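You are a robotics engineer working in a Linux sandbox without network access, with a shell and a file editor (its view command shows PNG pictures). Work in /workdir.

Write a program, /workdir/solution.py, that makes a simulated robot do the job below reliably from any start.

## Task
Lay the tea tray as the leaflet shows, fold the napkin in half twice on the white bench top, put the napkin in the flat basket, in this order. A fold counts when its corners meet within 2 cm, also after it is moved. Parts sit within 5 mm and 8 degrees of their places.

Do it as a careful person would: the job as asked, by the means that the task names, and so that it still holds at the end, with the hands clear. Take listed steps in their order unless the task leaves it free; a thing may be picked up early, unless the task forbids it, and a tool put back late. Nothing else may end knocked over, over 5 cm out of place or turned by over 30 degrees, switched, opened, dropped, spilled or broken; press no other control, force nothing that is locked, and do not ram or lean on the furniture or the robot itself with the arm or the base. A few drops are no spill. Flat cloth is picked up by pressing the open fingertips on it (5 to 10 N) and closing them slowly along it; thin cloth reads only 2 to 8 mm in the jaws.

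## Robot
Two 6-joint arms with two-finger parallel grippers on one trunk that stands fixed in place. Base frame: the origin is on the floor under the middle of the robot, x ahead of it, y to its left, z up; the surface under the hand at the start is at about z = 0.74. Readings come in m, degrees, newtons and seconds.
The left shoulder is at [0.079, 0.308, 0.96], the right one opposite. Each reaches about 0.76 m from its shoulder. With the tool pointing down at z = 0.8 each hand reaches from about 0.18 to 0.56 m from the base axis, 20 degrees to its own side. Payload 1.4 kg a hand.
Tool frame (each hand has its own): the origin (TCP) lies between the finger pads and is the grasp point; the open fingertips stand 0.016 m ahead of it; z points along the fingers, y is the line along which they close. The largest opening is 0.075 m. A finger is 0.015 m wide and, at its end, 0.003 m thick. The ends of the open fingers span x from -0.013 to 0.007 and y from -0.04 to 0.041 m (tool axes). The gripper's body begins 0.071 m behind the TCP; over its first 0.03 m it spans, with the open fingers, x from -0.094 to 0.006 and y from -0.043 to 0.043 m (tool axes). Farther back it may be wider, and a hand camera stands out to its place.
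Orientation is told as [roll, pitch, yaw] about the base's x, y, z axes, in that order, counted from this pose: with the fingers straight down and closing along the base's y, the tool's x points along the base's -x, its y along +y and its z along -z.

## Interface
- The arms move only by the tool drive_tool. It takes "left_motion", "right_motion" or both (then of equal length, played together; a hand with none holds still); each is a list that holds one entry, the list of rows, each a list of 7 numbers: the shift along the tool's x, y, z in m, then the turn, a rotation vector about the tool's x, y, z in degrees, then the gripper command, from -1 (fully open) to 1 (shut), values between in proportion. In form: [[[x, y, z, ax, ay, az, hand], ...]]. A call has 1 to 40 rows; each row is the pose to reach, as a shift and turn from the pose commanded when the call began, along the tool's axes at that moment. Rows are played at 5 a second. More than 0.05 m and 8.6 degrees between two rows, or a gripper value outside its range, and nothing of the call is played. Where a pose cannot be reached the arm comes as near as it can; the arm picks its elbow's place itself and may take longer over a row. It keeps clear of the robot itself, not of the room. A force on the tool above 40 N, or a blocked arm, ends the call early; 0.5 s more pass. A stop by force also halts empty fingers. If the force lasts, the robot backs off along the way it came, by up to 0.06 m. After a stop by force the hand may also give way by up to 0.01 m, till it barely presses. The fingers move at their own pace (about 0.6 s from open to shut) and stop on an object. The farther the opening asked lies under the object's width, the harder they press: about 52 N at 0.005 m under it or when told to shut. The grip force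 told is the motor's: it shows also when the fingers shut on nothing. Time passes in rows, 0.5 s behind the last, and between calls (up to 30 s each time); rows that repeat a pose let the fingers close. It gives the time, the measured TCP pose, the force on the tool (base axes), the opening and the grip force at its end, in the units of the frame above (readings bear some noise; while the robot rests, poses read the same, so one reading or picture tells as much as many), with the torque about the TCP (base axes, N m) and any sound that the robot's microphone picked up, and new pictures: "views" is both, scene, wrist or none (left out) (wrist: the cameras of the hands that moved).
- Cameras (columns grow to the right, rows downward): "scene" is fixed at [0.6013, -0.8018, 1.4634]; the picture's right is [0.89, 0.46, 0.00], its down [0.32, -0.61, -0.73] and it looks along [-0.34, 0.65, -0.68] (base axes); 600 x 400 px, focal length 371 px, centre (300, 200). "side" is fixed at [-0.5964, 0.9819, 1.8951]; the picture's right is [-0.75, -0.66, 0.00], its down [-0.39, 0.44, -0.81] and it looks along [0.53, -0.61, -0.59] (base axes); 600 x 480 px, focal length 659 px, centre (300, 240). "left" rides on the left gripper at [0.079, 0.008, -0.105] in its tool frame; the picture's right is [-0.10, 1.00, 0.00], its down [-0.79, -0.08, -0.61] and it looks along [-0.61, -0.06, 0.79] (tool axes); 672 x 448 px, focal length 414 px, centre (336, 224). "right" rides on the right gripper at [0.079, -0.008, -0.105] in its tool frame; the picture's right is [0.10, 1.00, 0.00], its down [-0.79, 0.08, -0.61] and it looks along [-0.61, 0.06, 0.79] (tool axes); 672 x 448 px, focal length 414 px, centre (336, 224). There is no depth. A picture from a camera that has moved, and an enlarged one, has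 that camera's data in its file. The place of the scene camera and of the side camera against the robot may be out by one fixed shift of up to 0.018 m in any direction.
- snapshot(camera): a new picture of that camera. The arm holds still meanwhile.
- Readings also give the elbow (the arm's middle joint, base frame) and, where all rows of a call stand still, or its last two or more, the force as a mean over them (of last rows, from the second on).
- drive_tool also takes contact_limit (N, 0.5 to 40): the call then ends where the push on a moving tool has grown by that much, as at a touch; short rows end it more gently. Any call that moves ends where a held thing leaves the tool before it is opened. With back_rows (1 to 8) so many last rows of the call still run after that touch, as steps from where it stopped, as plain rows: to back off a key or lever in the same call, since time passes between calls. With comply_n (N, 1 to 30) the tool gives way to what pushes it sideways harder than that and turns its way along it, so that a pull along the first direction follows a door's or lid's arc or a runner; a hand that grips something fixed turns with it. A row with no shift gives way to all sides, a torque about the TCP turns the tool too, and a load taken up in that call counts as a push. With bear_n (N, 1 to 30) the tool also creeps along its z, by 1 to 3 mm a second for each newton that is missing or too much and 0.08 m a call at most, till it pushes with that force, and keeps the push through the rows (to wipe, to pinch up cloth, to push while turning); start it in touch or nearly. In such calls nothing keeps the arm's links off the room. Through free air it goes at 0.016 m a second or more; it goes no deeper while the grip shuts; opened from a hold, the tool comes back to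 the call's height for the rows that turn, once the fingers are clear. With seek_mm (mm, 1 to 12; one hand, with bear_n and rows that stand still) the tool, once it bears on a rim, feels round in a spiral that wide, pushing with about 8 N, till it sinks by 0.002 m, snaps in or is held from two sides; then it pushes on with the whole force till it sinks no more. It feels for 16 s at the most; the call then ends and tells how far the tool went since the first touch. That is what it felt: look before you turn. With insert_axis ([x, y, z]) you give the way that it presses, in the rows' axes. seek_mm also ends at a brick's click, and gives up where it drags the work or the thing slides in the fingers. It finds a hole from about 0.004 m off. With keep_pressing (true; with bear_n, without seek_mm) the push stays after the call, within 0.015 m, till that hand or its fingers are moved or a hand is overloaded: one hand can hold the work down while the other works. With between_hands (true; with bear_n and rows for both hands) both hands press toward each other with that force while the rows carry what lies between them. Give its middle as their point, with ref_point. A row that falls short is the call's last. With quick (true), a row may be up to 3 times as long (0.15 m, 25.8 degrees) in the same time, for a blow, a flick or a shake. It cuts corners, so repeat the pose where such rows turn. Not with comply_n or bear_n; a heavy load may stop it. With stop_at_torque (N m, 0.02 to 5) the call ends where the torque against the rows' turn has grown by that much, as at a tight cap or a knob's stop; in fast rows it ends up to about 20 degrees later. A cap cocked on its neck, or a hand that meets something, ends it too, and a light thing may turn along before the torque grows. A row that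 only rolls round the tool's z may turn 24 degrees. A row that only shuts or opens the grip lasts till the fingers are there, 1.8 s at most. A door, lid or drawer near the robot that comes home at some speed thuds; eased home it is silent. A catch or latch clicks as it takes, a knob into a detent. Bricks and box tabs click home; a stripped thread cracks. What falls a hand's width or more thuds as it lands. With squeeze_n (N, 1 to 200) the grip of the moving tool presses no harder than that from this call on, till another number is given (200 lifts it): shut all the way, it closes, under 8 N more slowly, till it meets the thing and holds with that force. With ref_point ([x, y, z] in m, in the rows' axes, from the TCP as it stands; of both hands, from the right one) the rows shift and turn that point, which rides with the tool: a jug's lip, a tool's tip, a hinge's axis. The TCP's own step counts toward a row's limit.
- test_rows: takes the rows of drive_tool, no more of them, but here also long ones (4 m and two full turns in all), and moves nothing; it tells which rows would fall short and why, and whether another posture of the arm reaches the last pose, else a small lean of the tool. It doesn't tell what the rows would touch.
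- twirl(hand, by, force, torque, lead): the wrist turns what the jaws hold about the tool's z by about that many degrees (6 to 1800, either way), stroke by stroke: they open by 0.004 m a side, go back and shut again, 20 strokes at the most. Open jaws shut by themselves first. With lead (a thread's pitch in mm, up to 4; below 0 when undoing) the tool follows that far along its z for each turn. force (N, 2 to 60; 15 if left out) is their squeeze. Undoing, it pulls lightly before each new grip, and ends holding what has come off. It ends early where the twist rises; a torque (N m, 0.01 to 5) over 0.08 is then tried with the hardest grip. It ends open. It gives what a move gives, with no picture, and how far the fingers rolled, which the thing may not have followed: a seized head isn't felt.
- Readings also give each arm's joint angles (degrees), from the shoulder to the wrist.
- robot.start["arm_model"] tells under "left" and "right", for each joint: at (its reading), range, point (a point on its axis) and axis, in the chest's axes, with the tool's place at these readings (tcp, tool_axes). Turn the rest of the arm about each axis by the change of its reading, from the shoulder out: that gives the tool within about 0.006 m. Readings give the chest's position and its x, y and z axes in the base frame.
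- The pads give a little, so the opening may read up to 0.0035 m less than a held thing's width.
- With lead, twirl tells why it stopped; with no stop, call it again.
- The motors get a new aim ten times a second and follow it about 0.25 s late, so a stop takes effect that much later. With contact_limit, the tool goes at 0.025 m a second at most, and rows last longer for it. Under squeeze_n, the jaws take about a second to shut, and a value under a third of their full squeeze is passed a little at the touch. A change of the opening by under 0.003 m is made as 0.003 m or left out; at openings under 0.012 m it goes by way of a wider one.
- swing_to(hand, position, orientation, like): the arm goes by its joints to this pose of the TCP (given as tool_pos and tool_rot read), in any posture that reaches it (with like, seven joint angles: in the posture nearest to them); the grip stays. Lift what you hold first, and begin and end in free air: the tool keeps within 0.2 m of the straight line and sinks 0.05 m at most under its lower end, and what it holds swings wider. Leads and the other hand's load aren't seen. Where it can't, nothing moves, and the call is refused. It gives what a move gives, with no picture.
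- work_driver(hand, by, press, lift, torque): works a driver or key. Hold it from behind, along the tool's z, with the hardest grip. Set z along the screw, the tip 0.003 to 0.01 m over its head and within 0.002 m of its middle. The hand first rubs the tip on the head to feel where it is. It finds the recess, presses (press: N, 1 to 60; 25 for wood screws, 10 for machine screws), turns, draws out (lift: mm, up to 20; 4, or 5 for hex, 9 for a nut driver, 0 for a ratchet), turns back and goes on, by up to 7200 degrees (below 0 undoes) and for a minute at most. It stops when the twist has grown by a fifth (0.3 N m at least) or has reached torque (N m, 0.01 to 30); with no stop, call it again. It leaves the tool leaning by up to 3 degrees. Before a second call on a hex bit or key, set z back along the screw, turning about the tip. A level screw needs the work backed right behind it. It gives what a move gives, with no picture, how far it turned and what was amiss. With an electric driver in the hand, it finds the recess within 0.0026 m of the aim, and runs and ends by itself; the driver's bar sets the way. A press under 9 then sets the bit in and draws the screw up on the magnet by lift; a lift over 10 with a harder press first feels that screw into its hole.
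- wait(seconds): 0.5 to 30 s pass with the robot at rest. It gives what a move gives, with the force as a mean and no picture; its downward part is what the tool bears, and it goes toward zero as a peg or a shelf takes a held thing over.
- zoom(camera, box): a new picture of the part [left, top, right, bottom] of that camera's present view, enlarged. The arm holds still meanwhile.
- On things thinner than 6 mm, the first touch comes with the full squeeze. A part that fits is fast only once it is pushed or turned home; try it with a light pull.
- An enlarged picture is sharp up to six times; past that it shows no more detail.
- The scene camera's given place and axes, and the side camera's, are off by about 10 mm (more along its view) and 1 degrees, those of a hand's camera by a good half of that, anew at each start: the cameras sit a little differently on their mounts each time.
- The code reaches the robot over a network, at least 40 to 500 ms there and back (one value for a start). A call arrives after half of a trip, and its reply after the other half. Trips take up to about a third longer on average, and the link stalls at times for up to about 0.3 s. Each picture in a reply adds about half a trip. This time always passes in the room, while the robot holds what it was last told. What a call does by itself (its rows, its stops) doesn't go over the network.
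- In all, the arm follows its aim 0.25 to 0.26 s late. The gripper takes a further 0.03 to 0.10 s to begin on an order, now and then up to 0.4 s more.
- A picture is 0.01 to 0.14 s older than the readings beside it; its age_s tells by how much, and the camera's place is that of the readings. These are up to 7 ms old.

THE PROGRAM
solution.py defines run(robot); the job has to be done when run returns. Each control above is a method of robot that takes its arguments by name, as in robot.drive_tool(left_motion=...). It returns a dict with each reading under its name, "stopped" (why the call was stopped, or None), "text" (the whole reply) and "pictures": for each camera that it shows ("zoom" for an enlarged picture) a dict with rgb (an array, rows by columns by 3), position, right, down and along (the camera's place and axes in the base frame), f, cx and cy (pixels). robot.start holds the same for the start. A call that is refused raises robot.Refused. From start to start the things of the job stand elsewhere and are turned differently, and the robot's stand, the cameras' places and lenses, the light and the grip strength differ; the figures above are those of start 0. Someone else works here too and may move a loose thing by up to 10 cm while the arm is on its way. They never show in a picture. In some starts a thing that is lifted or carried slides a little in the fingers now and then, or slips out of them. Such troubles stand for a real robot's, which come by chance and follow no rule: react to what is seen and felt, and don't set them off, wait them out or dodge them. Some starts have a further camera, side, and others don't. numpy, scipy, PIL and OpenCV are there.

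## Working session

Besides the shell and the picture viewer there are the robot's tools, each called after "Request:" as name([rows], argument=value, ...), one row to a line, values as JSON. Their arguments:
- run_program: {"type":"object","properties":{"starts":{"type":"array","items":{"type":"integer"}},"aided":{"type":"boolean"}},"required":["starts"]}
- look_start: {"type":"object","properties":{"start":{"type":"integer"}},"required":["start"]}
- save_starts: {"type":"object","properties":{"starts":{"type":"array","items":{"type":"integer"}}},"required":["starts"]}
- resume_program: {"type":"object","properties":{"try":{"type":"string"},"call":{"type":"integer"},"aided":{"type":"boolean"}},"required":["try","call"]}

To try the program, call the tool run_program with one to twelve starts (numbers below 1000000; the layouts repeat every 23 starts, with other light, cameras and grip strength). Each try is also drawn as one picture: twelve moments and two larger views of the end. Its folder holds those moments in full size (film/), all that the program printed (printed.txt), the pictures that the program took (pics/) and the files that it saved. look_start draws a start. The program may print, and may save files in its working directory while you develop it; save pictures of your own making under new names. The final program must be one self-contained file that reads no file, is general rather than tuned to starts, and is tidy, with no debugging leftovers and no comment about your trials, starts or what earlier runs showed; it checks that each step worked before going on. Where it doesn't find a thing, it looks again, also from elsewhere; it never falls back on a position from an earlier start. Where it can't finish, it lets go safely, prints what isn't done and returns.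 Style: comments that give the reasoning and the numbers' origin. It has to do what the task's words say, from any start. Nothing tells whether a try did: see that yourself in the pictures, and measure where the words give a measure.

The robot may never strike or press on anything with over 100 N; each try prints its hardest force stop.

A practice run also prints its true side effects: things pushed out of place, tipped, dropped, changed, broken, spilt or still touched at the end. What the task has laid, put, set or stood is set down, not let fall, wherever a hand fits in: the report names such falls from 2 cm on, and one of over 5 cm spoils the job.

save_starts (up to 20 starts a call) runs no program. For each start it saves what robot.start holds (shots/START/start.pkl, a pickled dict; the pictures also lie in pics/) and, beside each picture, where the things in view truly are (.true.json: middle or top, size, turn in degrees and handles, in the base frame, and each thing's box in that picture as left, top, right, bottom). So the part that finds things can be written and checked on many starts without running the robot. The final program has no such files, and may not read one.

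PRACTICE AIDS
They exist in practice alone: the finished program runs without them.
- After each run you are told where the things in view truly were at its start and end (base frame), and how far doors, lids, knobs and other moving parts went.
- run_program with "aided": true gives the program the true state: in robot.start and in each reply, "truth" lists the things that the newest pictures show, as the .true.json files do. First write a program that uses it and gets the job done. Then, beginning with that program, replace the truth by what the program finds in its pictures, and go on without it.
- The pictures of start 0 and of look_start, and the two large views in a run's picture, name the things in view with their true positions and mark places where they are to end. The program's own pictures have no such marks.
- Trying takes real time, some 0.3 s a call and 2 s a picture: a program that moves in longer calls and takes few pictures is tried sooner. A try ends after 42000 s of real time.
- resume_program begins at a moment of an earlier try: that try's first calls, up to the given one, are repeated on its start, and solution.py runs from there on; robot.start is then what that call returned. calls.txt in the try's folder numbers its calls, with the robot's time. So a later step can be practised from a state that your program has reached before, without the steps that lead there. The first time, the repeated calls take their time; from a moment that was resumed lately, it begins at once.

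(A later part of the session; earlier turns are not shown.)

```bash
cd /workdir && cat exp/j.py && cat exp/nap.py && cat exp/devlog.py && cat mk.sh build.sh
```

```text
def mv(room,robot,stages,*a,**k):
    ok=move_pinches(room,stages,*a,**k)
    if not ok: trace('stopped',[t[:60] for t in robot.extra()])
    return ok
def tips_of(arm):
    p,r=arm.pose(); return p+FINGERTIP*r[:,2]

def bear(room,arms,force,gaps=None,rows=4,axis=True):
    B=room.body; k=dict(bear_n=force)
    if axis: k['insert_axis']=[float(v) for v in arms[0].pose()[1].T@-UP]
    n=len(gaps) if gaps is not None else rows
    return B.play({a:[a.goal]*n for a in arms},None if gaps is None else {a:gaps for a in arms},squeeze_n=200,**k)
def run(robot):
    robot,room,n=setup(robot); B=room.body; room.parts=[]
    # (corners, tilt, lat, inset, out, roll, force)
    V={'102':[('far',24,25,70,5,0,8),('near',0,25,45,5,0,8),('far',24,25,30,5,1,8)],'103':[('far',24,15,60,-5,0,12),('near',24,15,35,5,1,12),('far',24,15,50,5,1,12)]}[n]
    try:
      for k,(which,tilt,lat,inset,out,roll,force) in enumerate(V):
        robot.tag='p%d'%k; C=nap(robot,'start'); x=unit(at_height((C[[3,2]]-C[[0,1]]).mean(0),0)); y=np.cross(UP,x); sg=np.array([[1],[-1]]); gap=(inset+out)/1e3
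        w=-x if which=='far' else x; cs=C[[3,2]] if which=='far' else C[[0,1]]; arms=B.arms
        ps=[Pinch(a,at_height(h+w*(inset/1e3-gap/2),BENCH+.001),heading(-a.sign*y),-a.sign if which=='far' else a.sign,rad(tilt),rad(roll)) for a,h in zip(arms,cs-sg*y*lat/1e3)]
        def at(dz): return [p.shifted(dz*UP) for p in ps]
        def rep(s): trace(s,[t[:100] for t in robot.extra() if 'force' not in t],*[x for p in ps for x in (p.arm.side[0],((tips_of(p.arm)-p.tips)@np.c_[np.cross(p.inward,UP),p.inward,UP]*1e3).round(1),'roll %.1f'%np.degrees(np.arcsin(p.arm.pose()[1][:,1]@UP*np.sign(p.arm.pose()[1][:,1]@p.inward))),p.arm.force,p.arm.gap)])
        for p in at(.05):
            if not room.go(p.arm,p.posture(),gap): raise Trouble('no way to hover')
        mv(room,robot,[at(.05),at(.008)],.012); B.settle(arms,.001,3); mv(room,robot,[at(.008),at(.002)],.004)
        bear(room,arms,force,rows=8); rep('press')
        for g in np.array_split(np.r_[np.arange(gap-.004,.001,-.004),0],4):
            bear(room,arms,force,np.r_[g,g[-1]]); rep('close'); B.look(B.left); B.look(B.right)
        for a in arms: B.lose_aim(a)
        ps=[p._replace(tips=at_height(tips_of(p.arm),BENCH)) for p in ps]
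        mv(room,robot,[at(0),at(.025)],.006); rep('up'); B.look(B.left); B.look(B.right)
        C=nap(robot); trace('corner in tool',[(a.pose()[1].T@(c-tips_of(a))*1e3).round() for a,c in zip(arms,C[[3,2]] if which=='far' else C[[0,1]])])
        for a in arms: B.renew_aim(a)
        mv(room,robot,[at(.025),at(.002)],.006); gs=np.linspace(.008,gap,8); B.play({a:[a.goal]*8 for a in arms},{a:gs for a in arms}); mv(room,robot,[at(.002),at(.05)],.01); B.look(B.left); B.look(B.right)
    except Trouble as e: print('GAVE UP',robot.tag,e); trace('GAVE UP',e)
    except Exception:
        import traceback; trace(traceback.format_exc()); print('CRASH')
    finally: save_room(robot,room)
import os
def setup(robot):
    robot=LOG[0]=Logged(robot); B=Body(robot); room=Room(B); n=os.getcwd().split('start')[-1]; c=CALS[n]
    for a in B.arms:
        o,sh,m,r=map(np.array,c[a.side]); a.offset,a.shift,a.mount,a.mount_axes=o,sh,m,turn(r); B.renew_aim(a)
    room.tray,room.basket=Tray(*c['marks'][0]),Basket(*c['marks'][1]); room.unknown=0; room.leaflet=Leaflet([.69,0,BENCH],0.,1.)
    K={'small cup':CUP,'tea tin':TIN,'tea strainer':STRAINER,'teapot lid':LID,'clay teapot':TEAPOT}
    for t in robot.start['truth']:
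        if t['name'] in K:
            p=at_height(t['centre'],BENCH); R=about_z(rad(t['yaw']))
            room.parts.append(Part(K[t['name']],p-R@[.022,.0145,0]*(t['name']=='clay teapot'),R))
    return robot,room,n
def nap(robot,label=''):
    for t in robot.last.get('truth',[]):
        if t['name']=='napkin':
            C=np.array(t['own_corners']); d=lambda i,j:((C[i]-C[j])*1e3).round().astype(int)[:2].tolist()
            if label: trace('NAP',label,'top %d'%((t['top_z']-BENCH)*1e3),'open',t['lies_open'],'x',d(3,0),d(2,1),'y',d(0,1),d(3,2),'max %d'%(cdist(C,C).max()*1e3),'z',((C[:,2]-BENCH)*1e3).round().astype(int))
            return C
def shot(robot,at,half=55):
    p=robot.start['pictures']['scene']; l=np.array([p['right'],p['down'],p['along']])@(at-p['position']); u=np.array([p['cx'],p['cy']])+p['f']*l[:2]/l[2]
    robot.zoom(camera='scene',box=[int(u[0]-1.5*half),int(u[1]-half),int(u[0]+1.5*half),int(u[1]+half)])
import pickle, time
class Logged:
    """dev only: records every call"""
    def __init__(s,robot):
        s.__dict__.update(r=robot,start=robot.start,Refused=robot.Refused,log=[],tag='',last=robot.start,truth={})
    def __getattr__(s,n):
        f=getattr(s.r,n)
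        def call(**k):
            r=f(**k)
            if 'clock' in r: s.last=r
            rec={a:b for a,b in r.items() if a!='pictures'}
            rec['pictures']={c:dict({a:b for a,b in p.items() if a!='rgb'},png=cv2.imencode('.png',np.asarray(p['rgb']))[1]) for c,p in r.get('pictures',{}).items()}
            s.log.append(dict(n=len(s.log)+1,call=n,args=k,tag=s.tag,r=rec))
            return r
        return call
    def extra(s): return [l for l in s.last['text'].split('\n') if not l.startswith(('left_','right_','chest','clock','left joints','right joints'))]
    def save(s,**k): pickle.dump(dict(start=s.start,log=s.log,**k),open('log.pkl','wb'))
LOG=[None]
def trace(*a):
    r=LOG[0]; print(len(r.log) if r else '',*[np.array2string(x,precision=3,suppress_small=True,separator=',').replace(' ','') if isinstance(x,np.ndarray) else x for x in a],file=TRACE)
    if r and a[0] in('HOP',): r.tag=a[1]
import sys,io
TRACE=open('trace.txt','w',buffering=1)

def save_room(robot,room):
    robot.save(cal={a.side:(a.offset,a.shift,a.mount,a.mount_axes) for a in room.body.arms},marks=[t and (*t.place[:2],t.yaw) for t in (room.tray,room.basket)])
#!/bin/sh
cd /workdir; cat src/*.py exp/devlog.py exp/cals.py exp/nap.py "$@" > solution.py
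#!/bin/bash
cd /workdir
if [ -z "$1" ]; then cat src/*.py > solution.py; else cat src/*.py exp/devlog.py "$@" > solution.py; fi
cat src/*.py > lib.py
python3 -c "import ast;ast.parse(open('solution.py').read())"; date
```

```bash
cd /workdir && cat src/10_geometry.py src/20_arm.py src/25_body.py
```

```text
from collections import namedtuple
from contextlib import suppress
from copy import copy
from functools import cached_property, partial
from itertools import chain, islice, product

import cv2
import numpy as np
from scipy.optimize import least_squares
from scipy.spatial import cKDTree
from scipy.spatial.distance import cdist
from scipy.spatial.transform import Rotation

BENCH = 0.74
UP = np.array([0.0, 0.0, 1.0])
FINGERS_DOWN = np.diag([-1.0, 1.0, -1.0])
rad = np.radians


class Trouble(Exception):
    """A step did not work; the caller may look again and retry."""


def turn(vector):
    """Rotation matrix of a rotation vector."""
    return cv2.Rodrigues(np.asarray(vector, float))[0]


def turn_of(matrix):
    """Rotation vector of a rotation matrix."""
    return Rotation.from_matrix(matrix).as_rotvec()


def about_z(angle):
    return turn([0.0, 0.0, angle])


def hand_axes(yaw, tilt):
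    """Tool axes with level jaws, the fingers leaning by tilt toward the compass direction yaw."""
    return about_z(yaw) @ turn([0.0, -tilt, 0.0]) @ FINGERS_DOWN


def wrapped(angle):
    return (angle + np.pi) % (2 * np.pi) - np.pi


def heading(vector):
    return np.arctan2(vector[1], vector[0])


def flat(angle):
    return np.array([np.cos(angle), np.sin(angle), 0.0])


def unit(vector):
    return vector / np.linalg.norm(vector, axis=-1, keepdims=True)


def at_height(point, z):
    return np.array([point[0], point[1], z])


def apart(a, b):
    """Distance of two points as seen from above."""
    return float(np.hypot(a[0] - b[0], a[1] - b[1]))


def squared_up(matrix):
    u, _, v = np.linalg.svd(matrix)
    return u @ v


# ---------------------------------------------------------------- the arms

JOINTS = [0, 1, 3, 4, 5, 6]  # the third of the seven readings is not a joint
FULL_GAP = 0.075
# Nominal place and rotation vector of each hand camera in its tool frame.
MOUNTS = {'left': ([0.0792, 0.0079, -0.1054], [-0.4969, -0.5473, 1.6017]),
          'right': ([0.0794, -0.0078, -0.1045], [-0.5336, -0.4839, 1.4153])}
# How far each joint trails its command when it slides (friction over stiffness).
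FRICTION = rad([0.24, 0.65, 0.55, 0.42, 0.40, 0.40])
# How far each joint gives beyond its reading, per metre of lever to the hand's weight.
GIVE = np.array([0.0, 0.02, 0.0, 0.18, 0.2, 0.0])
# The elbow is straight at 14 degrees. Near that the arm can no longer correct its reach, and
# the joints' friction reads as a force large enough to stop it; so it stays well bent if it can.
LEAST_ELBOW, EASY_ELBOW = rad(22), rad(44)


class Arm:
    """Kinematics, calibration and state of one arm.

    Joint angles are always the motors' readings. Poses are true ones: the
    wrist sits some degrees off its readings and the whole arm a few
    centimetres off its place, which `offset` and `shift` make good.
    """

    def __init__(self, start, side):
        model, chest = start['arm_model'][side], np.array(start['chest position'])
        self.side, self.sign = side, 1 if side == 'left' else -1
        self.model_at = rad(model['at'])[JOINTS]
        self.low, self.high = rad(model['range'])[JOINTS].T + rad([[2.5], [-2.5]])
        self.low[2] = LEAST_ELBOW
        self.points = np.array(model['point'])[JOINTS] + chest
        self.axes = unit(np.array(model['axis'])[JOINTS])
        self.tcp = np.array(model['tcp']) + chest
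        self.tool_axes = squared_up(np.array(model['tool_axes']).T)
        self.offset, self.shift = np.zeros(6), np.zeros(3)
        self.mount, self.mount_axes = np.array(MOUNTS[side][0]), turn(MOUNTS[side][1])
        self.q = self.model_at.copy()
        self.read(start)
        self.jaws = self.gap            # the opening last asked for
        self.goal = self.q.copy()       # where the joints were last meant to go
        self.drag = np.zeros(6)         # the command's lead over that, against friction
        self.sag = np.zeros(6)          # and against load, learnt from the readings
        self.aim = self.chain(self.q)[:2]
        self.load = self.held = None    # the part in the fingers, and its pose in the tool frame
        self.way_back = None          # the move that would return it
        self.white = np.full(3, 150, np.float32)  # the bench as this hand's camera last saw it

    def chain(self, q):
        """Tool place and axes, and each joint's point and axis, of the ideal arm."""
        axes, place = np.eye(3), np.zeros(3)
        points, directions = np.empty((6, 3)), np.empty((6, 3))
        for i in range(6):
            point = self.points[i]
            points[i], directions[i] = axes @ point + place, axes @ self.axes[i]
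            step = turn(self.axes[i] * (q[i] - self.model_at[i]))
            place, axes = place + axes @ (point - step @ point), axes @ step
        return axes @ self.tcp + place, axes @ self.tool_axes, points, directions

    def unchain(self, place, axes, seed, low, high):
        """Joint angles of the ideal arm for a pose, and how far they miss it."""
        q, miss = np.clip(seed, low, high), np.inf
        for _ in range(40):
            p, r, points, directions = self.chain(q)
            error = np.r_[place - p, 0.2 * turn_of(axes @ r.T)]
            before, miss = miss, np.linalg.norm(error)
            if miss < 3e-5 or abs(before - miss) < 2e-3 * miss:
                break
            jacobian = np.vstack([np.cross(directions, p - points).T, 0.2 * directions.T])
            step = np.linalg.solve(jacobian.T @ jacobian + 1e-5 * np.eye(6), jacobian.T @ error)
            q = np.clip(q + step * min(1.0, 0.5 / (abs(step).max() + 1e-9)), low, high)
        return q, miss

    def joints_read_at(self, place, axes):
        """Joint readings behind a pose reading, which is finer than they are."""
        return self.unchain(place, axes, self.q, self.low - 0.08, self.high + 0.08)[0]

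    def read(self, reply):
        self.q = rad(reply[self.side + '_joint angles'])[JOINTS]
        axes = Rotation.from_euler('xyz', reply[self.side + '_tool_rot'], degrees=True).as_matrix()
        self.q = self.joints_read_at(np.array(reply[self.side + '_tool_pos']), axes @ FINGERS_DOWN)
        self.gap = reply[self.side + '_finger_gap']
        self.force = np.array(reply[self.side + '_force'])

    def give(self, q):
        place, axes, points, directions = self.chain(q)
        lever = place - 0.1 * axes[:, 2] - points
        return GIVE * (directions[:, 1] * lever[:, 0] - directions[:, 0] * lever[:, 1])

    def true_chain(self, q):
        place, axes, points, _ = self.chain(q + self.offset + self.give(q + self.offset))
        return place + self.shift, axes, points + self.shift

    def pose(self, q=None):
        return self.true_chain(self.q if q is None else q)[:2]

    def bearing(self, place):
        """Compass direction and distance of a place from the shoulder's upright axis."""
        way = place - self.shift - self.points[0]
        return heading(way), np.hypot(way[0], way[1])

    def solve(self, place, axes, seed=None):
        """Joint readings that put the tool truly at this pose, or None."""
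        if seed is None:
            azimuth = self.bearing(place)[0]
            twist = wrapped(heading(axes[:, 1]) - np.pi / 2 - azimuth)
            seed = np.array([-self.sign * azimuth, 0.6, 1.4, 0.9, np.pi / 2, self.sign * twist])
        q, miss = self.unchain(place - self.shift, axes, seed + self.offset,
                               self.low + self.offset, self.high + self.offset)
        return q - self.offset - self.give(q - self.give(q)) if miss < 3e-4 else None

    def rows(self, track, gaps):
        """drive_tool rows for a track of joint angles, led ahead by friction and sag."""
        place, axes = self.aim
        rows = []
        for q, gap in zip(track, gaps):
            self.drag = np.clip(self.drag + 6 * (q - self.goal), -FRICTION, FRICTION)
            self.goal = q
            self.aim = self.chain(np.clip(q + self.drag + self.sag, self.low - 0.035, self.high + 0.035))[:2]
            rows.append([*(axes.T @ (self.aim[0] - place)), *np.degrees(turn_of(axes.T @ self.aim[1])),
                         np.clip(1 - 2 * gap / FULL_GAP, -1, 1)])
        self.jaws = gaps[-1]
        return [[[float(value) for value in row] for row in rows]]

    def learn_miss(self):
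        """Lead the next command by what the last one missed; a joint that must turn back crosses its friction."""
        miss = self.goal - self.q
        back = (miss * self.drag < 0) & (abs(miss) > rad(0.12))
        self.drag[back] = 0.5 * FRICTION[back] * np.sign(miss[back])
        self.sag = np.clip(self.sag + 0.9 * miss, -rad(4), rad(4))


class Body:
    """Moves the arms and takes their pictures."""

    def __init__(self, robot):
        self.robot = robot
        self.left, self.right = self.arms = Arm(robot.start, 'left'), Arm(robot.start, 'right')

    def other(self, arm):
        return self.right if arm is self.left else self.left

    def take(self, reply):
        for arm in self.arms:
            arm.read(reply)
        return reply

    def play(self, tracks, gaps=None, **options):
        """Play joint tracks ({arm: rows}) of equal length; gaps gives each arm's opening, row by row."""
        count = len(next(iter(tracks.values())))
        gaps = {arm: np.broadcast_to((gaps or {}).get(arm, arm.jaws), count) for arm in tracks}
        for first in range(0, count, 40):
            part = slice(first, first + 40)
            motions = {arm.side + '_motion': arm.rows(tracks[arm][part], gaps[arm][part]) for arm in tracks}
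            reply = self.take(self.robot.drive_tool(**motions, **options))
            if reply['stopped'] or 'out of reach' in reply['text']:
                for arm in tracks:
                    self.lose_aim(arm)
                return False
        return True

    @staticmethod
    def lose_aim(arm):
        """After a stop the robot's command lies about where the arm is."""
        arm.goal, arm.drag, arm.sag = arm.q.copy(), np.zeros(6), np.zeros(6)
        arm.aim = arm.chain(arm.q)[:2]

    def renew_aim(self, arm):
        """In free air, command the present pose outright, so that the command is known again."""
        place, axes = arm.chain(arm.q)[:2]
        angles = Rotation.from_matrix(axes @ FINGERS_DOWN).as_euler('xyz', degrees=True)
        self.lose_aim(arm)
        try:
            self.take(self.robot.swing_to(hand=arm.side, position=place.tolist(), orientation=angles.tolist(),
                                          like=np.insert(np.degrees(arm.q), 2, 0.0).tolist()))
        except self.robot.Refused:
            pass

    def settle(self, arms, within=0.001, tries=4):
        """Nudge the command till the readings are at the goal."""
        for _ in range(tries):
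            off = [arm for arm in arms if np.linalg.norm(arm.pose()[0] - arm.pose(arm.goal)[0]) > within]
            if not off:
                break
            for arm in off:
                arm.learn_miss()
            self.play({arm: [arm.goal] for arm in off})

    def look(self, arm):
        picture = self.robot.snapshot(camera=arm.side)['pictures'][arm.side]
        return View(picture, arm)


def filled(corners, step):
    """Joint postures with more put between them, so that no joint turns by over `step` at once."""
    return [corners[0]] + [q for a, b in zip(corners, corners[1:])
                           for q in np.linspace(a, b, 2 + int(abs(b - a).max() / step))[1:]]


def paced(arm, corners, step, sweep=rad(6.5)):
    """Rows through joint postures, at most `step` metres and `sweep` apart, easing in and out."""
    fine = np.array(filled(corners, 0.1))
    poses = [arm.pose(q) for q in fine]
    lengths = [max(np.linalg.norm(b[0] - a[0]) / step, np.linalg.norm(turn_of(b[1] @ a[1].T)) / sweep, 1e-6)
               for a, b in zip(poses, poses[1:])]
    along = np.r_[0, np.cumsum(lengths)]
    count = int(np.ceil(along[-1] + 1))
    speeds = np.minimum(1, 0.5 * np.minimum(np.arange(1, count + 1), np.arange(count, 0, -1)))
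    marks = np.cumsum(speeds) / speeds.sum() * along[-1]
    return np.array([np.interp(marks, along, column) for column in fine.T]).T


def straight(arm, start, place, axes, spacing=0.015):
    """Postures along a straight line from posture `start` to a pose, or None."""
    p, r = arm.pose(start)
    swing = turn_of(axes @ r.T)
    count = int(max(np.linalg.norm(place - p) / spacing, np.linalg.norm(swing) / 0.12)) + 1
    track = [start]
    for t in np.arange(1, count + 1) / count:
        track.append(arm.solve(p + t * (place - p), turn(t * swing) @ r, track[-1]))
        if track[-1] is None:
            return None
    return track
```

```bash
cd /workdir && cat src/50_room.py src/80_napkin.py
```

```text
# ---------------------------------------------------------------- keeping clear

def finger_balls():
    """Balls (x, y, z, radius) that fill one finger, in the tool frame with y from its inner face."""
    balls = []
    for z in (0.014, 0.008, 0.001, -0.008, -0.019, -0.032, -0.047, -0.062):
        radius = np.interp(z, [-0.07, -0.051, -0.013, 0.016], [0.026, 0.021, 0.007, 0.003]) / 2
        far = np.interp(z, [-0.065, -0.033, 0.001, 0.016], [-0.09, -0.048, -0.018, -0.0054])
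        count = int((0.006 - far) / max(2.5 * radius, 0.008)) + 1
        balls += [(x, radius, z, radius) for x in np.linspace(far + radius, 0.006 - radius, count)]
    return np.array(balls)


FINGER_BALLS = finger_balls()
# The gripper's body, the wrist behind it (0.044 off the TCP) and the camera's rod, with some room to spare.
HAND_BALLS = np.array([(x, y, -0.09, 0.022) for x in (-0.076, -0.044, -0.012) for y in (-0.028, 0, 0.028)]
                      + [(-0.044, 0, z, 0.04) for z in (-0.125, -0.16, -0.2)]
                      + [(x, 0, -0.116, 0.012) for x in (0.005, 0.025, 0.045, 0.065)])
# The slab that carries the shoulders, as the robot's own reach test bounds it.
SLAB_FRONT, SLAB_TOP, SLAB_HALF = 0.15, 0.85, 0.52
# From the camera toward the middle of what the fingers leave free of its picture (tool axes).
SIGHT_LINE = np.array([-0.454, 0.0, 0.891])
RISES = (0, 0.008, 0.016, 0.028, 0.042, 0.06, 0.085, 0.12, 0.16)


def arm_balls(arm, q, gap):
    """Balls that fill the arm from its elbow on: (centres, radii), the fingers' first."""
    place, axes, joints = arm.true_chain(q)
    finger = FINGER_BALLS + [0, gap / 2, 0, 0]
    camera = np.r_[arm.mount - 0.009 * arm.mount_axes[:, 2], 0.017]
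    hand = np.vstack([finger, finger * [1, -1, 1, 1], HAND_BALLS, camera])
    motor = joints[5] + 0.065 * unit(np.cross(np.cross(axes[:, 2], joints[4] - joints[5]), axes[:, 2])) + 0.03 * -axes[:, 2]
    links = np.vstack([motor, np.linspace(joints[3], joints[2], 6), np.linspace(joints[2], joints[1], 6)[1:4]])
    return np.vstack([place + hand[:, :3] @ axes.T, links]), np.r_[hand[:, 3], np.full(len(links), 0.045)]


def rim_points(landmark, half, top):
    """Points along the top of a landmark's rectangular rim."""
    t = np.linspace(-1, 1, 60)
    square = np.vstack([np.c_[t, 0 * t + side][:, ::way] for side in (-1, 1) for way in (-1, 1)])
    return np.c_[landmark.place[:2] + square * half @ landmark.axes[:2, :2].T, np.full(len(square), top)]


class Room:
    """What is known to stand on the bench, and the ways round it."""

    def __init__(self, body):
        self.body, self.parts = body, []
        self.tray = self.basket = None
        self.leaflet = Leaflet([0.63, 0.0, BENCH], 0.0, 1.0)
        self.unknown = 0.08        # up to this height anything may stand, till the parts are found
        self.label_known = False   # whether the tin's turn has been read off an edge of its label

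    def others(self, part):
        return [other for other in self.parts if other is not part]

    def note_label(self, tin, view, others=()):
        self.label_known |= read_label(tin, view, others, guess=not self.label_known)

    def gauge(self, arm, near=(), alone=False):
        """A function that tells the least distance of the arm (posture, opening) from everything.

        The parts in `near` are being worked on and may come 8 mm closer. `alone` leaves the other arm out.
        """
        things = [part.at(part.kind.shape.skin) for part in self.parts if part not in near and part is not arm.load]
        things += [rim_points(thing, half, top) for thing, half, top
                   in ((self.tray, TRAY_HALF, TRAY_RIM), (self.basket, BASKET_HALF, BASKET_RIM)) if thing]
        trees = [(cKDTree(np.vstack(points)), allowance) for points, allowance
                 in ((things, 0.0), ([part.at(part.kind.shape.skin) for part in near], 0.008)) if points]
        other = self.body.other(arm)
        other_centres, other_radii = arm_balls(other, other.goal, other.jaws)
        fingers, ground = 2 * len(FINGER_BALLS), BENCH + self.unknown
        load = arm.load and arm.held[0] + arm.load.kind.shape.skin[::3] @ arm.held[1].T

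        def clearance(q, gap):
            centres, radii = arm_balls(arm, q, gap)
            distances = [] if alone else [(cdist(centres, other_centres) - radii[:, None] - other_radii).min() - 0.01]
            centres, radii = centres[:-3], radii[:-3]
            distances += [(centres[fingers:, 2] - radii[fingers:]).min() - ground, centres[:, 2].min() - ground + 0.012]
            if load is not None:
                place, axes = arm.pose(q)
                centres, radii = np.vstack([centres, place + load @ axes.T]), np.r_[radii, np.zeros(len(load))]
            for gaps in (from_trunk(centres), self.leaflet.distance(centres),
                         *(tree.query(centres, distance_upper_bound=0.1)[0] + more for tree, more in trees)):
                distances.append((gaps - radii).min())
            # The robot refuses to bring the camera near its trunk, and goes by its readings in that.
            place, axes = arm.chain(q)[:2]
            return min(*distances, from_trunk(place[None] + axes @ MOUNTS[arm.side][0])[0] - 0.018)
        return clearance

    def route(self, arm, goal, gap, near=()):
        """Postures from where the arm is to `goal` that keep clear, or None.

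        A part may slip from the fingers, so it stays upright and as low as it can: each 25 mm
        above its lower end counts as much as going the way once more.
        """
        clearance = self.gauge(arm, near)
        ends = [(arm.pose(q)[0], clearance(q, gap) - 0.002) for q in (arm.goal, goal)]

        def clear(q):
            # 15 mm all round, or what the two ends leave while the hand is near them.
            return q is not None and clearance(q, gap) > min(
                0.015, *(space + 0.1 * apart(arm.pose(q)[0], end) for end, space in ends))
        best, least = None, np.inf
        for bow in (0, 0.04, -0.04, 0.08, -0.08, 0.13, -0.13, 0.2, -0.2):
            stations = sweep(arm, arm.goal, goal, bow)
            places = np.array([place for place, _, _ in stations])
            steps = np.linalg.norm(np.gradient(places, axis=0), axis=1) + 1e-3
            rises, cost = [], steps.sum()
            for step, (place, axes, seed) in zip(steps, stations):
                if cost < least:
                    rises.append(next((rise for rise in RISES if clear(drawn_in(arm, place + rise * UP, axes, seed))), np.inf))
                    cost += step * rises[-1] / (0.025 if arm.load else 0.2)
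            if cost < least:
                track = over_rises(arm, stations, rises, goal)
                if track and all(map(clear, track)):
                    best, least = track, cost
        return best

    def follow(self, arm, track, step=0.04, gap=None, **options):
        """Move through postures in free air."""
        if not self.body.play({arm: paced(arm, track, step)}, None if gap is None else {arm: gap}, **options):
            self.body.renew_aim(arm)
            raise Trouble(f'the {arm.side} arm was stopped on its way')

    def go(self, arm, goal, gap=FULL_GAP, near=()):
        """Take the empty hand to a posture; False if there is no clear way."""
        track = self.route(arm, goal, max(gap, arm.jaws), near)
        if track:
            self.follow(arm, track, gap=gap)
        return bool(track)

    def park(self, arm):
        """Take the hand up and out to its own side."""
        goal = arm.solve(np.array([0.22, 0.55 * arm.sign, 1.02]), hand_axes(0.9 * arm.sign, 0.3))
        if abs(goal - arm.goal).max() > 0.2 and not self.go(arm, goal):
            raise Trouble(f'no way to take the {arm.side} arm aside')

    def peer(self, arm, spot, yaw, tilt, distance):
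        """A picture of a spot, from as near to this direction (degrees) and distance as can be, or None."""
        clearance = self.gauge(arm)
        options = product((0, 15, -15, 35, -35), (0, 8, -8, 16, 26, 36), (1, 0.88, 1.12, 0.76, 1.3))
        for swing, lean, share in sorted(options, key=lambda o: abs(o[0]) / 2 + abs(o[1]) + 60 * abs(o[2] - 1)):
            axes = hand_axes(rad(yaw + swing), rad(tilt + lean))
            goal = arm.solve(spot - axes @ (share * distance * SIGHT_LINE + arm.mount), axes)
            try:
                if goal is not None and goal[2] > EASY_ELBOW and clearance(goal, FULL_GAP) > 0.02 and self.go(arm, goal):
                    return self.body.look(arm)
            except Trouble:
                break
        return None


def from_trunk(points):
    """Distance of points from the slab and the two shoulder posts on it."""
    x, y, z = points.T
    beyond = np.maximum(np.c_[x - SLAB_FRONT, abs(y) - SLAB_HALF, z - SLAB_TOP], 0)
    return np.minimum(np.linalg.norm(beyond, axis=1), np.maximum(np.hypot(x - 0.06, abs(y) - 0.3) - 0.06, z - 1.02))


def drawn_in(arm, place, axes, seed):
    """The posture for a pose; where reach runs out, the hand draws back toward the shoulder. None if that fails."""
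    there = arm.pose(seed)
    if np.allclose(there[0], place, atol=1e-4) and np.allclose(there[1], axes, atol=1e-3):
        return seed
    back = -flat(arm.bearing(place)[0])
    postures = (arm.solve(place + by * back, axes, seed) for by in (0, 0.008, 0.02, 0.04, 0.07, 0.11))
    return next((q for q in postures if q is not None and q[2] > min(seed[2], EASY_ELBOW) - 0.03), None)


def lifted(arm, q, z):
    """Postures that raise the TCP to a height, as far as it will go."""
    (place, axes), track = arm.pose(q), [q]
    for height in np.linspace(place[2], z, int((z - place[2]) / 0.015) + 2)[1:] if z > place[2] + 0.002 else ():
        higher = drawn_in(arm, at_height(place, height), axes, track[-1])
        track += [] if higher is None else [higher]
    return track


def sweep(arm, start, end, bow):
    """Stations (place, axes, posture near it) on the joints' way, bowed aside in a half ellipse that deep."""
    p, far = arm.pose(start)[0], arm.pose(end)[0]
    aside = flat(heading(far - p) + np.pi / 2)
    count = int(max((np.linalg.norm(far - p) + 2 * abs(bow)) / 0.02, abs(end - start).max() / 0.12)) + 3
    stations = []
    for angle in np.linspace(0, np.pi, count):
        q = start + (end - start) * (angle / np.pi + (1 - np.cos(angle)) / 2) / 2
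        place, axes = arm.pose(q)
        if arm.load:
            place, axes = at_height(place, min(p[2], far[2])), turn(np.cross(axes @ arm.held[1][:, 2], UP)) @ axes
        stations.append((place + bow * np.sin(angle) * aside, axes, q))
    return stations


def over_rises(arm, stations, rises, goal):
    """A track, in steps of 0.06 rad at most, that passes each station and its neighbours that high up, or None."""
    index = np.arange(len(rises))
    heights = np.array([place[2] for place, _, _ in stations]) + rises
    heights[[0, -1]] = np.maximum(heights[[0, -1]], [arm.pose(q)[0][2] for q in (arm.goal, goal)])
    if arm.load or max(rises) > 0:
        heights = (heights - 0.025 * np.maximum(abs(index - index[:, None]) - 1, 0)).max(axis=1)
    corners = [drawn_in(arm, at_height(place, z), axes, seed) for (place, axes, seed), z in zip(stations, heights)]
    if any(q is None for q in corners):
        return None
    return filled(lifted(arm, arm.goal, heights[0]) + corners[1:-1] + lifted(arm, goal, heights[-1])[::-1], 0.06)


# ---------------------------------------------------------------- the napkin

NAPKIN = Kind('napkin', None, [((0.14, 0.8), (-0.1, 0.035))], None)
NAPKIN_SIDE = 0.304
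LAYER = 0.002
CLOTH_STEP = 0.002
CLOTH_GRID = grid_over([0.13, -0.62], [0.76, 0.42], CLOTH_STEP)


class Cloth:
    """The napkin's outline as seen from above, pieced together from pictures."""

    def __init__(self, room, views, level=BENCH + LAYER):
        views = [view.without(room.parts) for view in views]
        red = sum(view.from_above(tint_of(view, NAPKIN), CLOTH_GRID, level) for view in views)
        shown = sum(view.from_above(view.clear, CLOTH_GRID, level) for view in views)
        # The tray's wood is reddish too.
        off_tray = (abs(room.tray.local(np.insert(CLOTH_GRID, 2, BENCH, axis=-1))[..., :2]) > TRAY_HALF + 0.008).any(axis=-1)
        self.seen, red = shown > 0.9, red * off_tray / np.maximum(shown, 0.9)
        # Closing by 14 mm takes out the white stripes.
        self.mask = cv2.morphologyEx((red > 0.5).astype(np.uint8), cv2.MORPH_CLOSE, np.ones((7, 7)))
        contour = max(cv2.findContours(self.mask, cv2.RETR_EXTERNAL, cv2.CHAIN_APPROX_NONE)[0], key=len, default=())
        if len(contour) < 60:
            raise Trouble('the napkin is not to be seen')
        columns, rows = contour[:, 0].T
        self.outline = np.insert(CLOTH_GRID[rows, columns], 2, BENCH, axis=1)
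        self.sure = cv2.erode(self.seen.astype(np.uint8), np.ones((9, 9)))[rows, columns] > 0
        (x, y), _, degrees = cv2.minAreaRect(self.outline[:, :2].astype(np.float32))
        self.middle, self.axes = np.array([x, y, BENCH]), about_z(rad((degrees + 45) % 90 - 45))
        self.size = np.ptp(self.outline @ self.axes, axis=0)[:2]

    def farthest(self, direction):
        return self.outline[(self.outline @ direction).argmax()]

    def hem(self, point, outward):
        """Where the line through a point leaves the outline in this direction."""
        near = self.outline[abs((self.outline - point) @ np.cross(UP, outward)) < 0.007]
        reach = (near - point) @ outward
        return point + np.median(reach[reach > reach.max() - 0.008]) * outward

    def middle_of_side(self, outward):
        """The point of a side that lies halfway between the two hems that meet it."""
        along = np.cross(UP, outward)
        ends = [self.hem(self.farthest(outward + way) - 0.018 * outward, way) for way in (along, -along)]
        return self.hem((ends[0] + ends[1]) / 2, outward)


def find_napkin(room, spot, level=BENCH + LAYER):
    """Look at the napkin, which lay about this spot, till all of its outline has been seen."""
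    views = []
    for swing in (35, -20, 60, 0, -50, 30):
        arm = min(room.body.arms, key=lambda arm: arm.bearing(spot)[1])
        views += islice(looks_at(room, spot, [swing * -arm.sign], 0, 0.38), 1)
        with suppress(Trouble):
            cloth = Cloth(room, views, level) if views else None
            if cloth and cloth.sure.mean() > 0.97:
                return cloth
            spot = cloth.outline[~cloth.sure].mean(axis=0) if cloth else spot
    raise Trouble('the napkin is not to be seen whole')


class Pinch(namedtuple('Pinch', 'arm tips yaw side tilt roll')):
    """A hand at the cloth's hem, known by the middle of its fingertips.

    The cloth lies to the left (side 1) or right (-1) of the hand's yaw; `roll` lowers the outer finger.
    """

    @property
    def inward(self):
        return flat(self.yaw + self.side * np.pi / 2)

    def shifted(self, by):
        return self._replace(tips=self.tips + by)

    def posture(self, seed=None):
        axes = turn(self.roll * np.cross(self.inward, UP)) @ hand_axes(self.yaw, self.tilt)
        return self.arm.solve(self.tips - FINGERTIP * axes[:, 2], axes, seed)


def pinch_at(arm, tips, inward, roll):
    side = min((1, -1), key=lambda side: abs(wrapped(heading(inward) - side * np.pi / 2 - arm.bearing(tips)[0])))
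    return Pinch(arm, tips, heading(inward) - side * np.pi / 2, side, 0.0, roll)


def leaned(room, pinches, rolls=None, gap=0.0):
    """These pinches with the leans, nearest to their own, at which they are in easy reach and keep clear."""
    choices = []
    for pinch in pinches:
        clearance, found = room.gauge(pinch.arm, alone=True), []
        for tilt, roll in product(rad(np.arange(0, 41, 8)), [pinch.roll] if rolls is None else rolls):
            option = pinch._replace(tilt=tilt, roll=roll)
            q = option.posture()
            if q is not None and q[2] > EASY_ELBOW and clearance(q, gap) > 0.003:
                cost = np.hypot(tilt - pinch.tilt, roll - pinch.roll) + 0.5 * np.hypot(tilt, roll - 0.15)
                found.append((cost + 4 * max(0, abs(q[5]) - 1.85), option, arm_balls(pinch.arm, q, gap)))
        choices.append(found)
    best, least = None, np.inf
    for pair in sorted(product(*choices), key=lambda pair: sum(choice[0] for choice in pair)):
        costs, options, balls = zip(*pair)
        if sum(costs) > least:
            break
        space = between(*balls) if len(balls) > 1 else 1.0
        if space > 0.012 and sum(costs) + 25 * max(0, 0.04 - space) < least:
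            best, least = options, sum(costs) + 25 * max(0, 0.04 - space)
    if not best:
        raise Trouble('the hands do not reach the napkin there')
    return best


def between(one, other):
    """The least distance between two sets of balls."""
    return (cdist(one[0], other[0]) - one[1][:, None] - other[1]).min()


def move_pinches(room, stages, step=0.015, gaps=None, count=None, **options):
    """Move the hands together through stages, each a pinch for every hand; the first is where they are."""
    tracks = {pinch.arm: [pinch.arm.goal] for pinch in stages[0]}
    for before, after in zip(stages, stages[1:]):
        rows = count or 1 + int(max(max(np.linalg.norm(b.tips - a.tips) / step,
                                        np.linalg.norm([b.yaw - a.yaw, b.tilt - a.tilt, b.roll - a.roll]) / rad(5))
                                    for a, b in zip(before, after)))
        for (a, b), t in product(zip(before, after), np.arange(1, rows + 1) / rows):
            pinch = Pinch(a.arm, *(x + t * (y - x) for x, y in zip(a[1:], b[1:])))
            tracks[a.arm].append(pinch.posture(tracks[a.arm][-1]))
            if tracks[a.arm][-1] is None:
                raise Trouble(f'the {a.arm.side} arm does not reach that far')
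    return room.body.play({arm: track[1:] for arm, track in tracks.items()}, gaps, **options)


AIR_ROLLS = rad([-16, -6, 4, 14, 24])


def drape(room, pinches, marks):
    """Stages that take the line between the fingertips through marks: (its middle, its turn from now)."""
    middle = np.mean([pinch.tips for pinch in pinches], axis=0)
    stages, last = [tuple(pinches)], (middle, 0.0)
    for mark in marks:
        count = 1 + int(max(np.linalg.norm(mark[0] - last[0]) / 0.1, abs(mark[1] - last[1]) / 0.5))
        for t in np.arange(1, count + 1) / count:
            place, angle = (x + t * (y - x) for x, y in zip(last, mark))
            stages.append(leaned(room, [now._replace(tips=place + about_z(angle) @ (first.tips - middle), yaw=first.yaw + angle)
                                        for first, now in zip(pinches, stages[-1])], AIR_ROLLS))
        last = mark
    return stages
```

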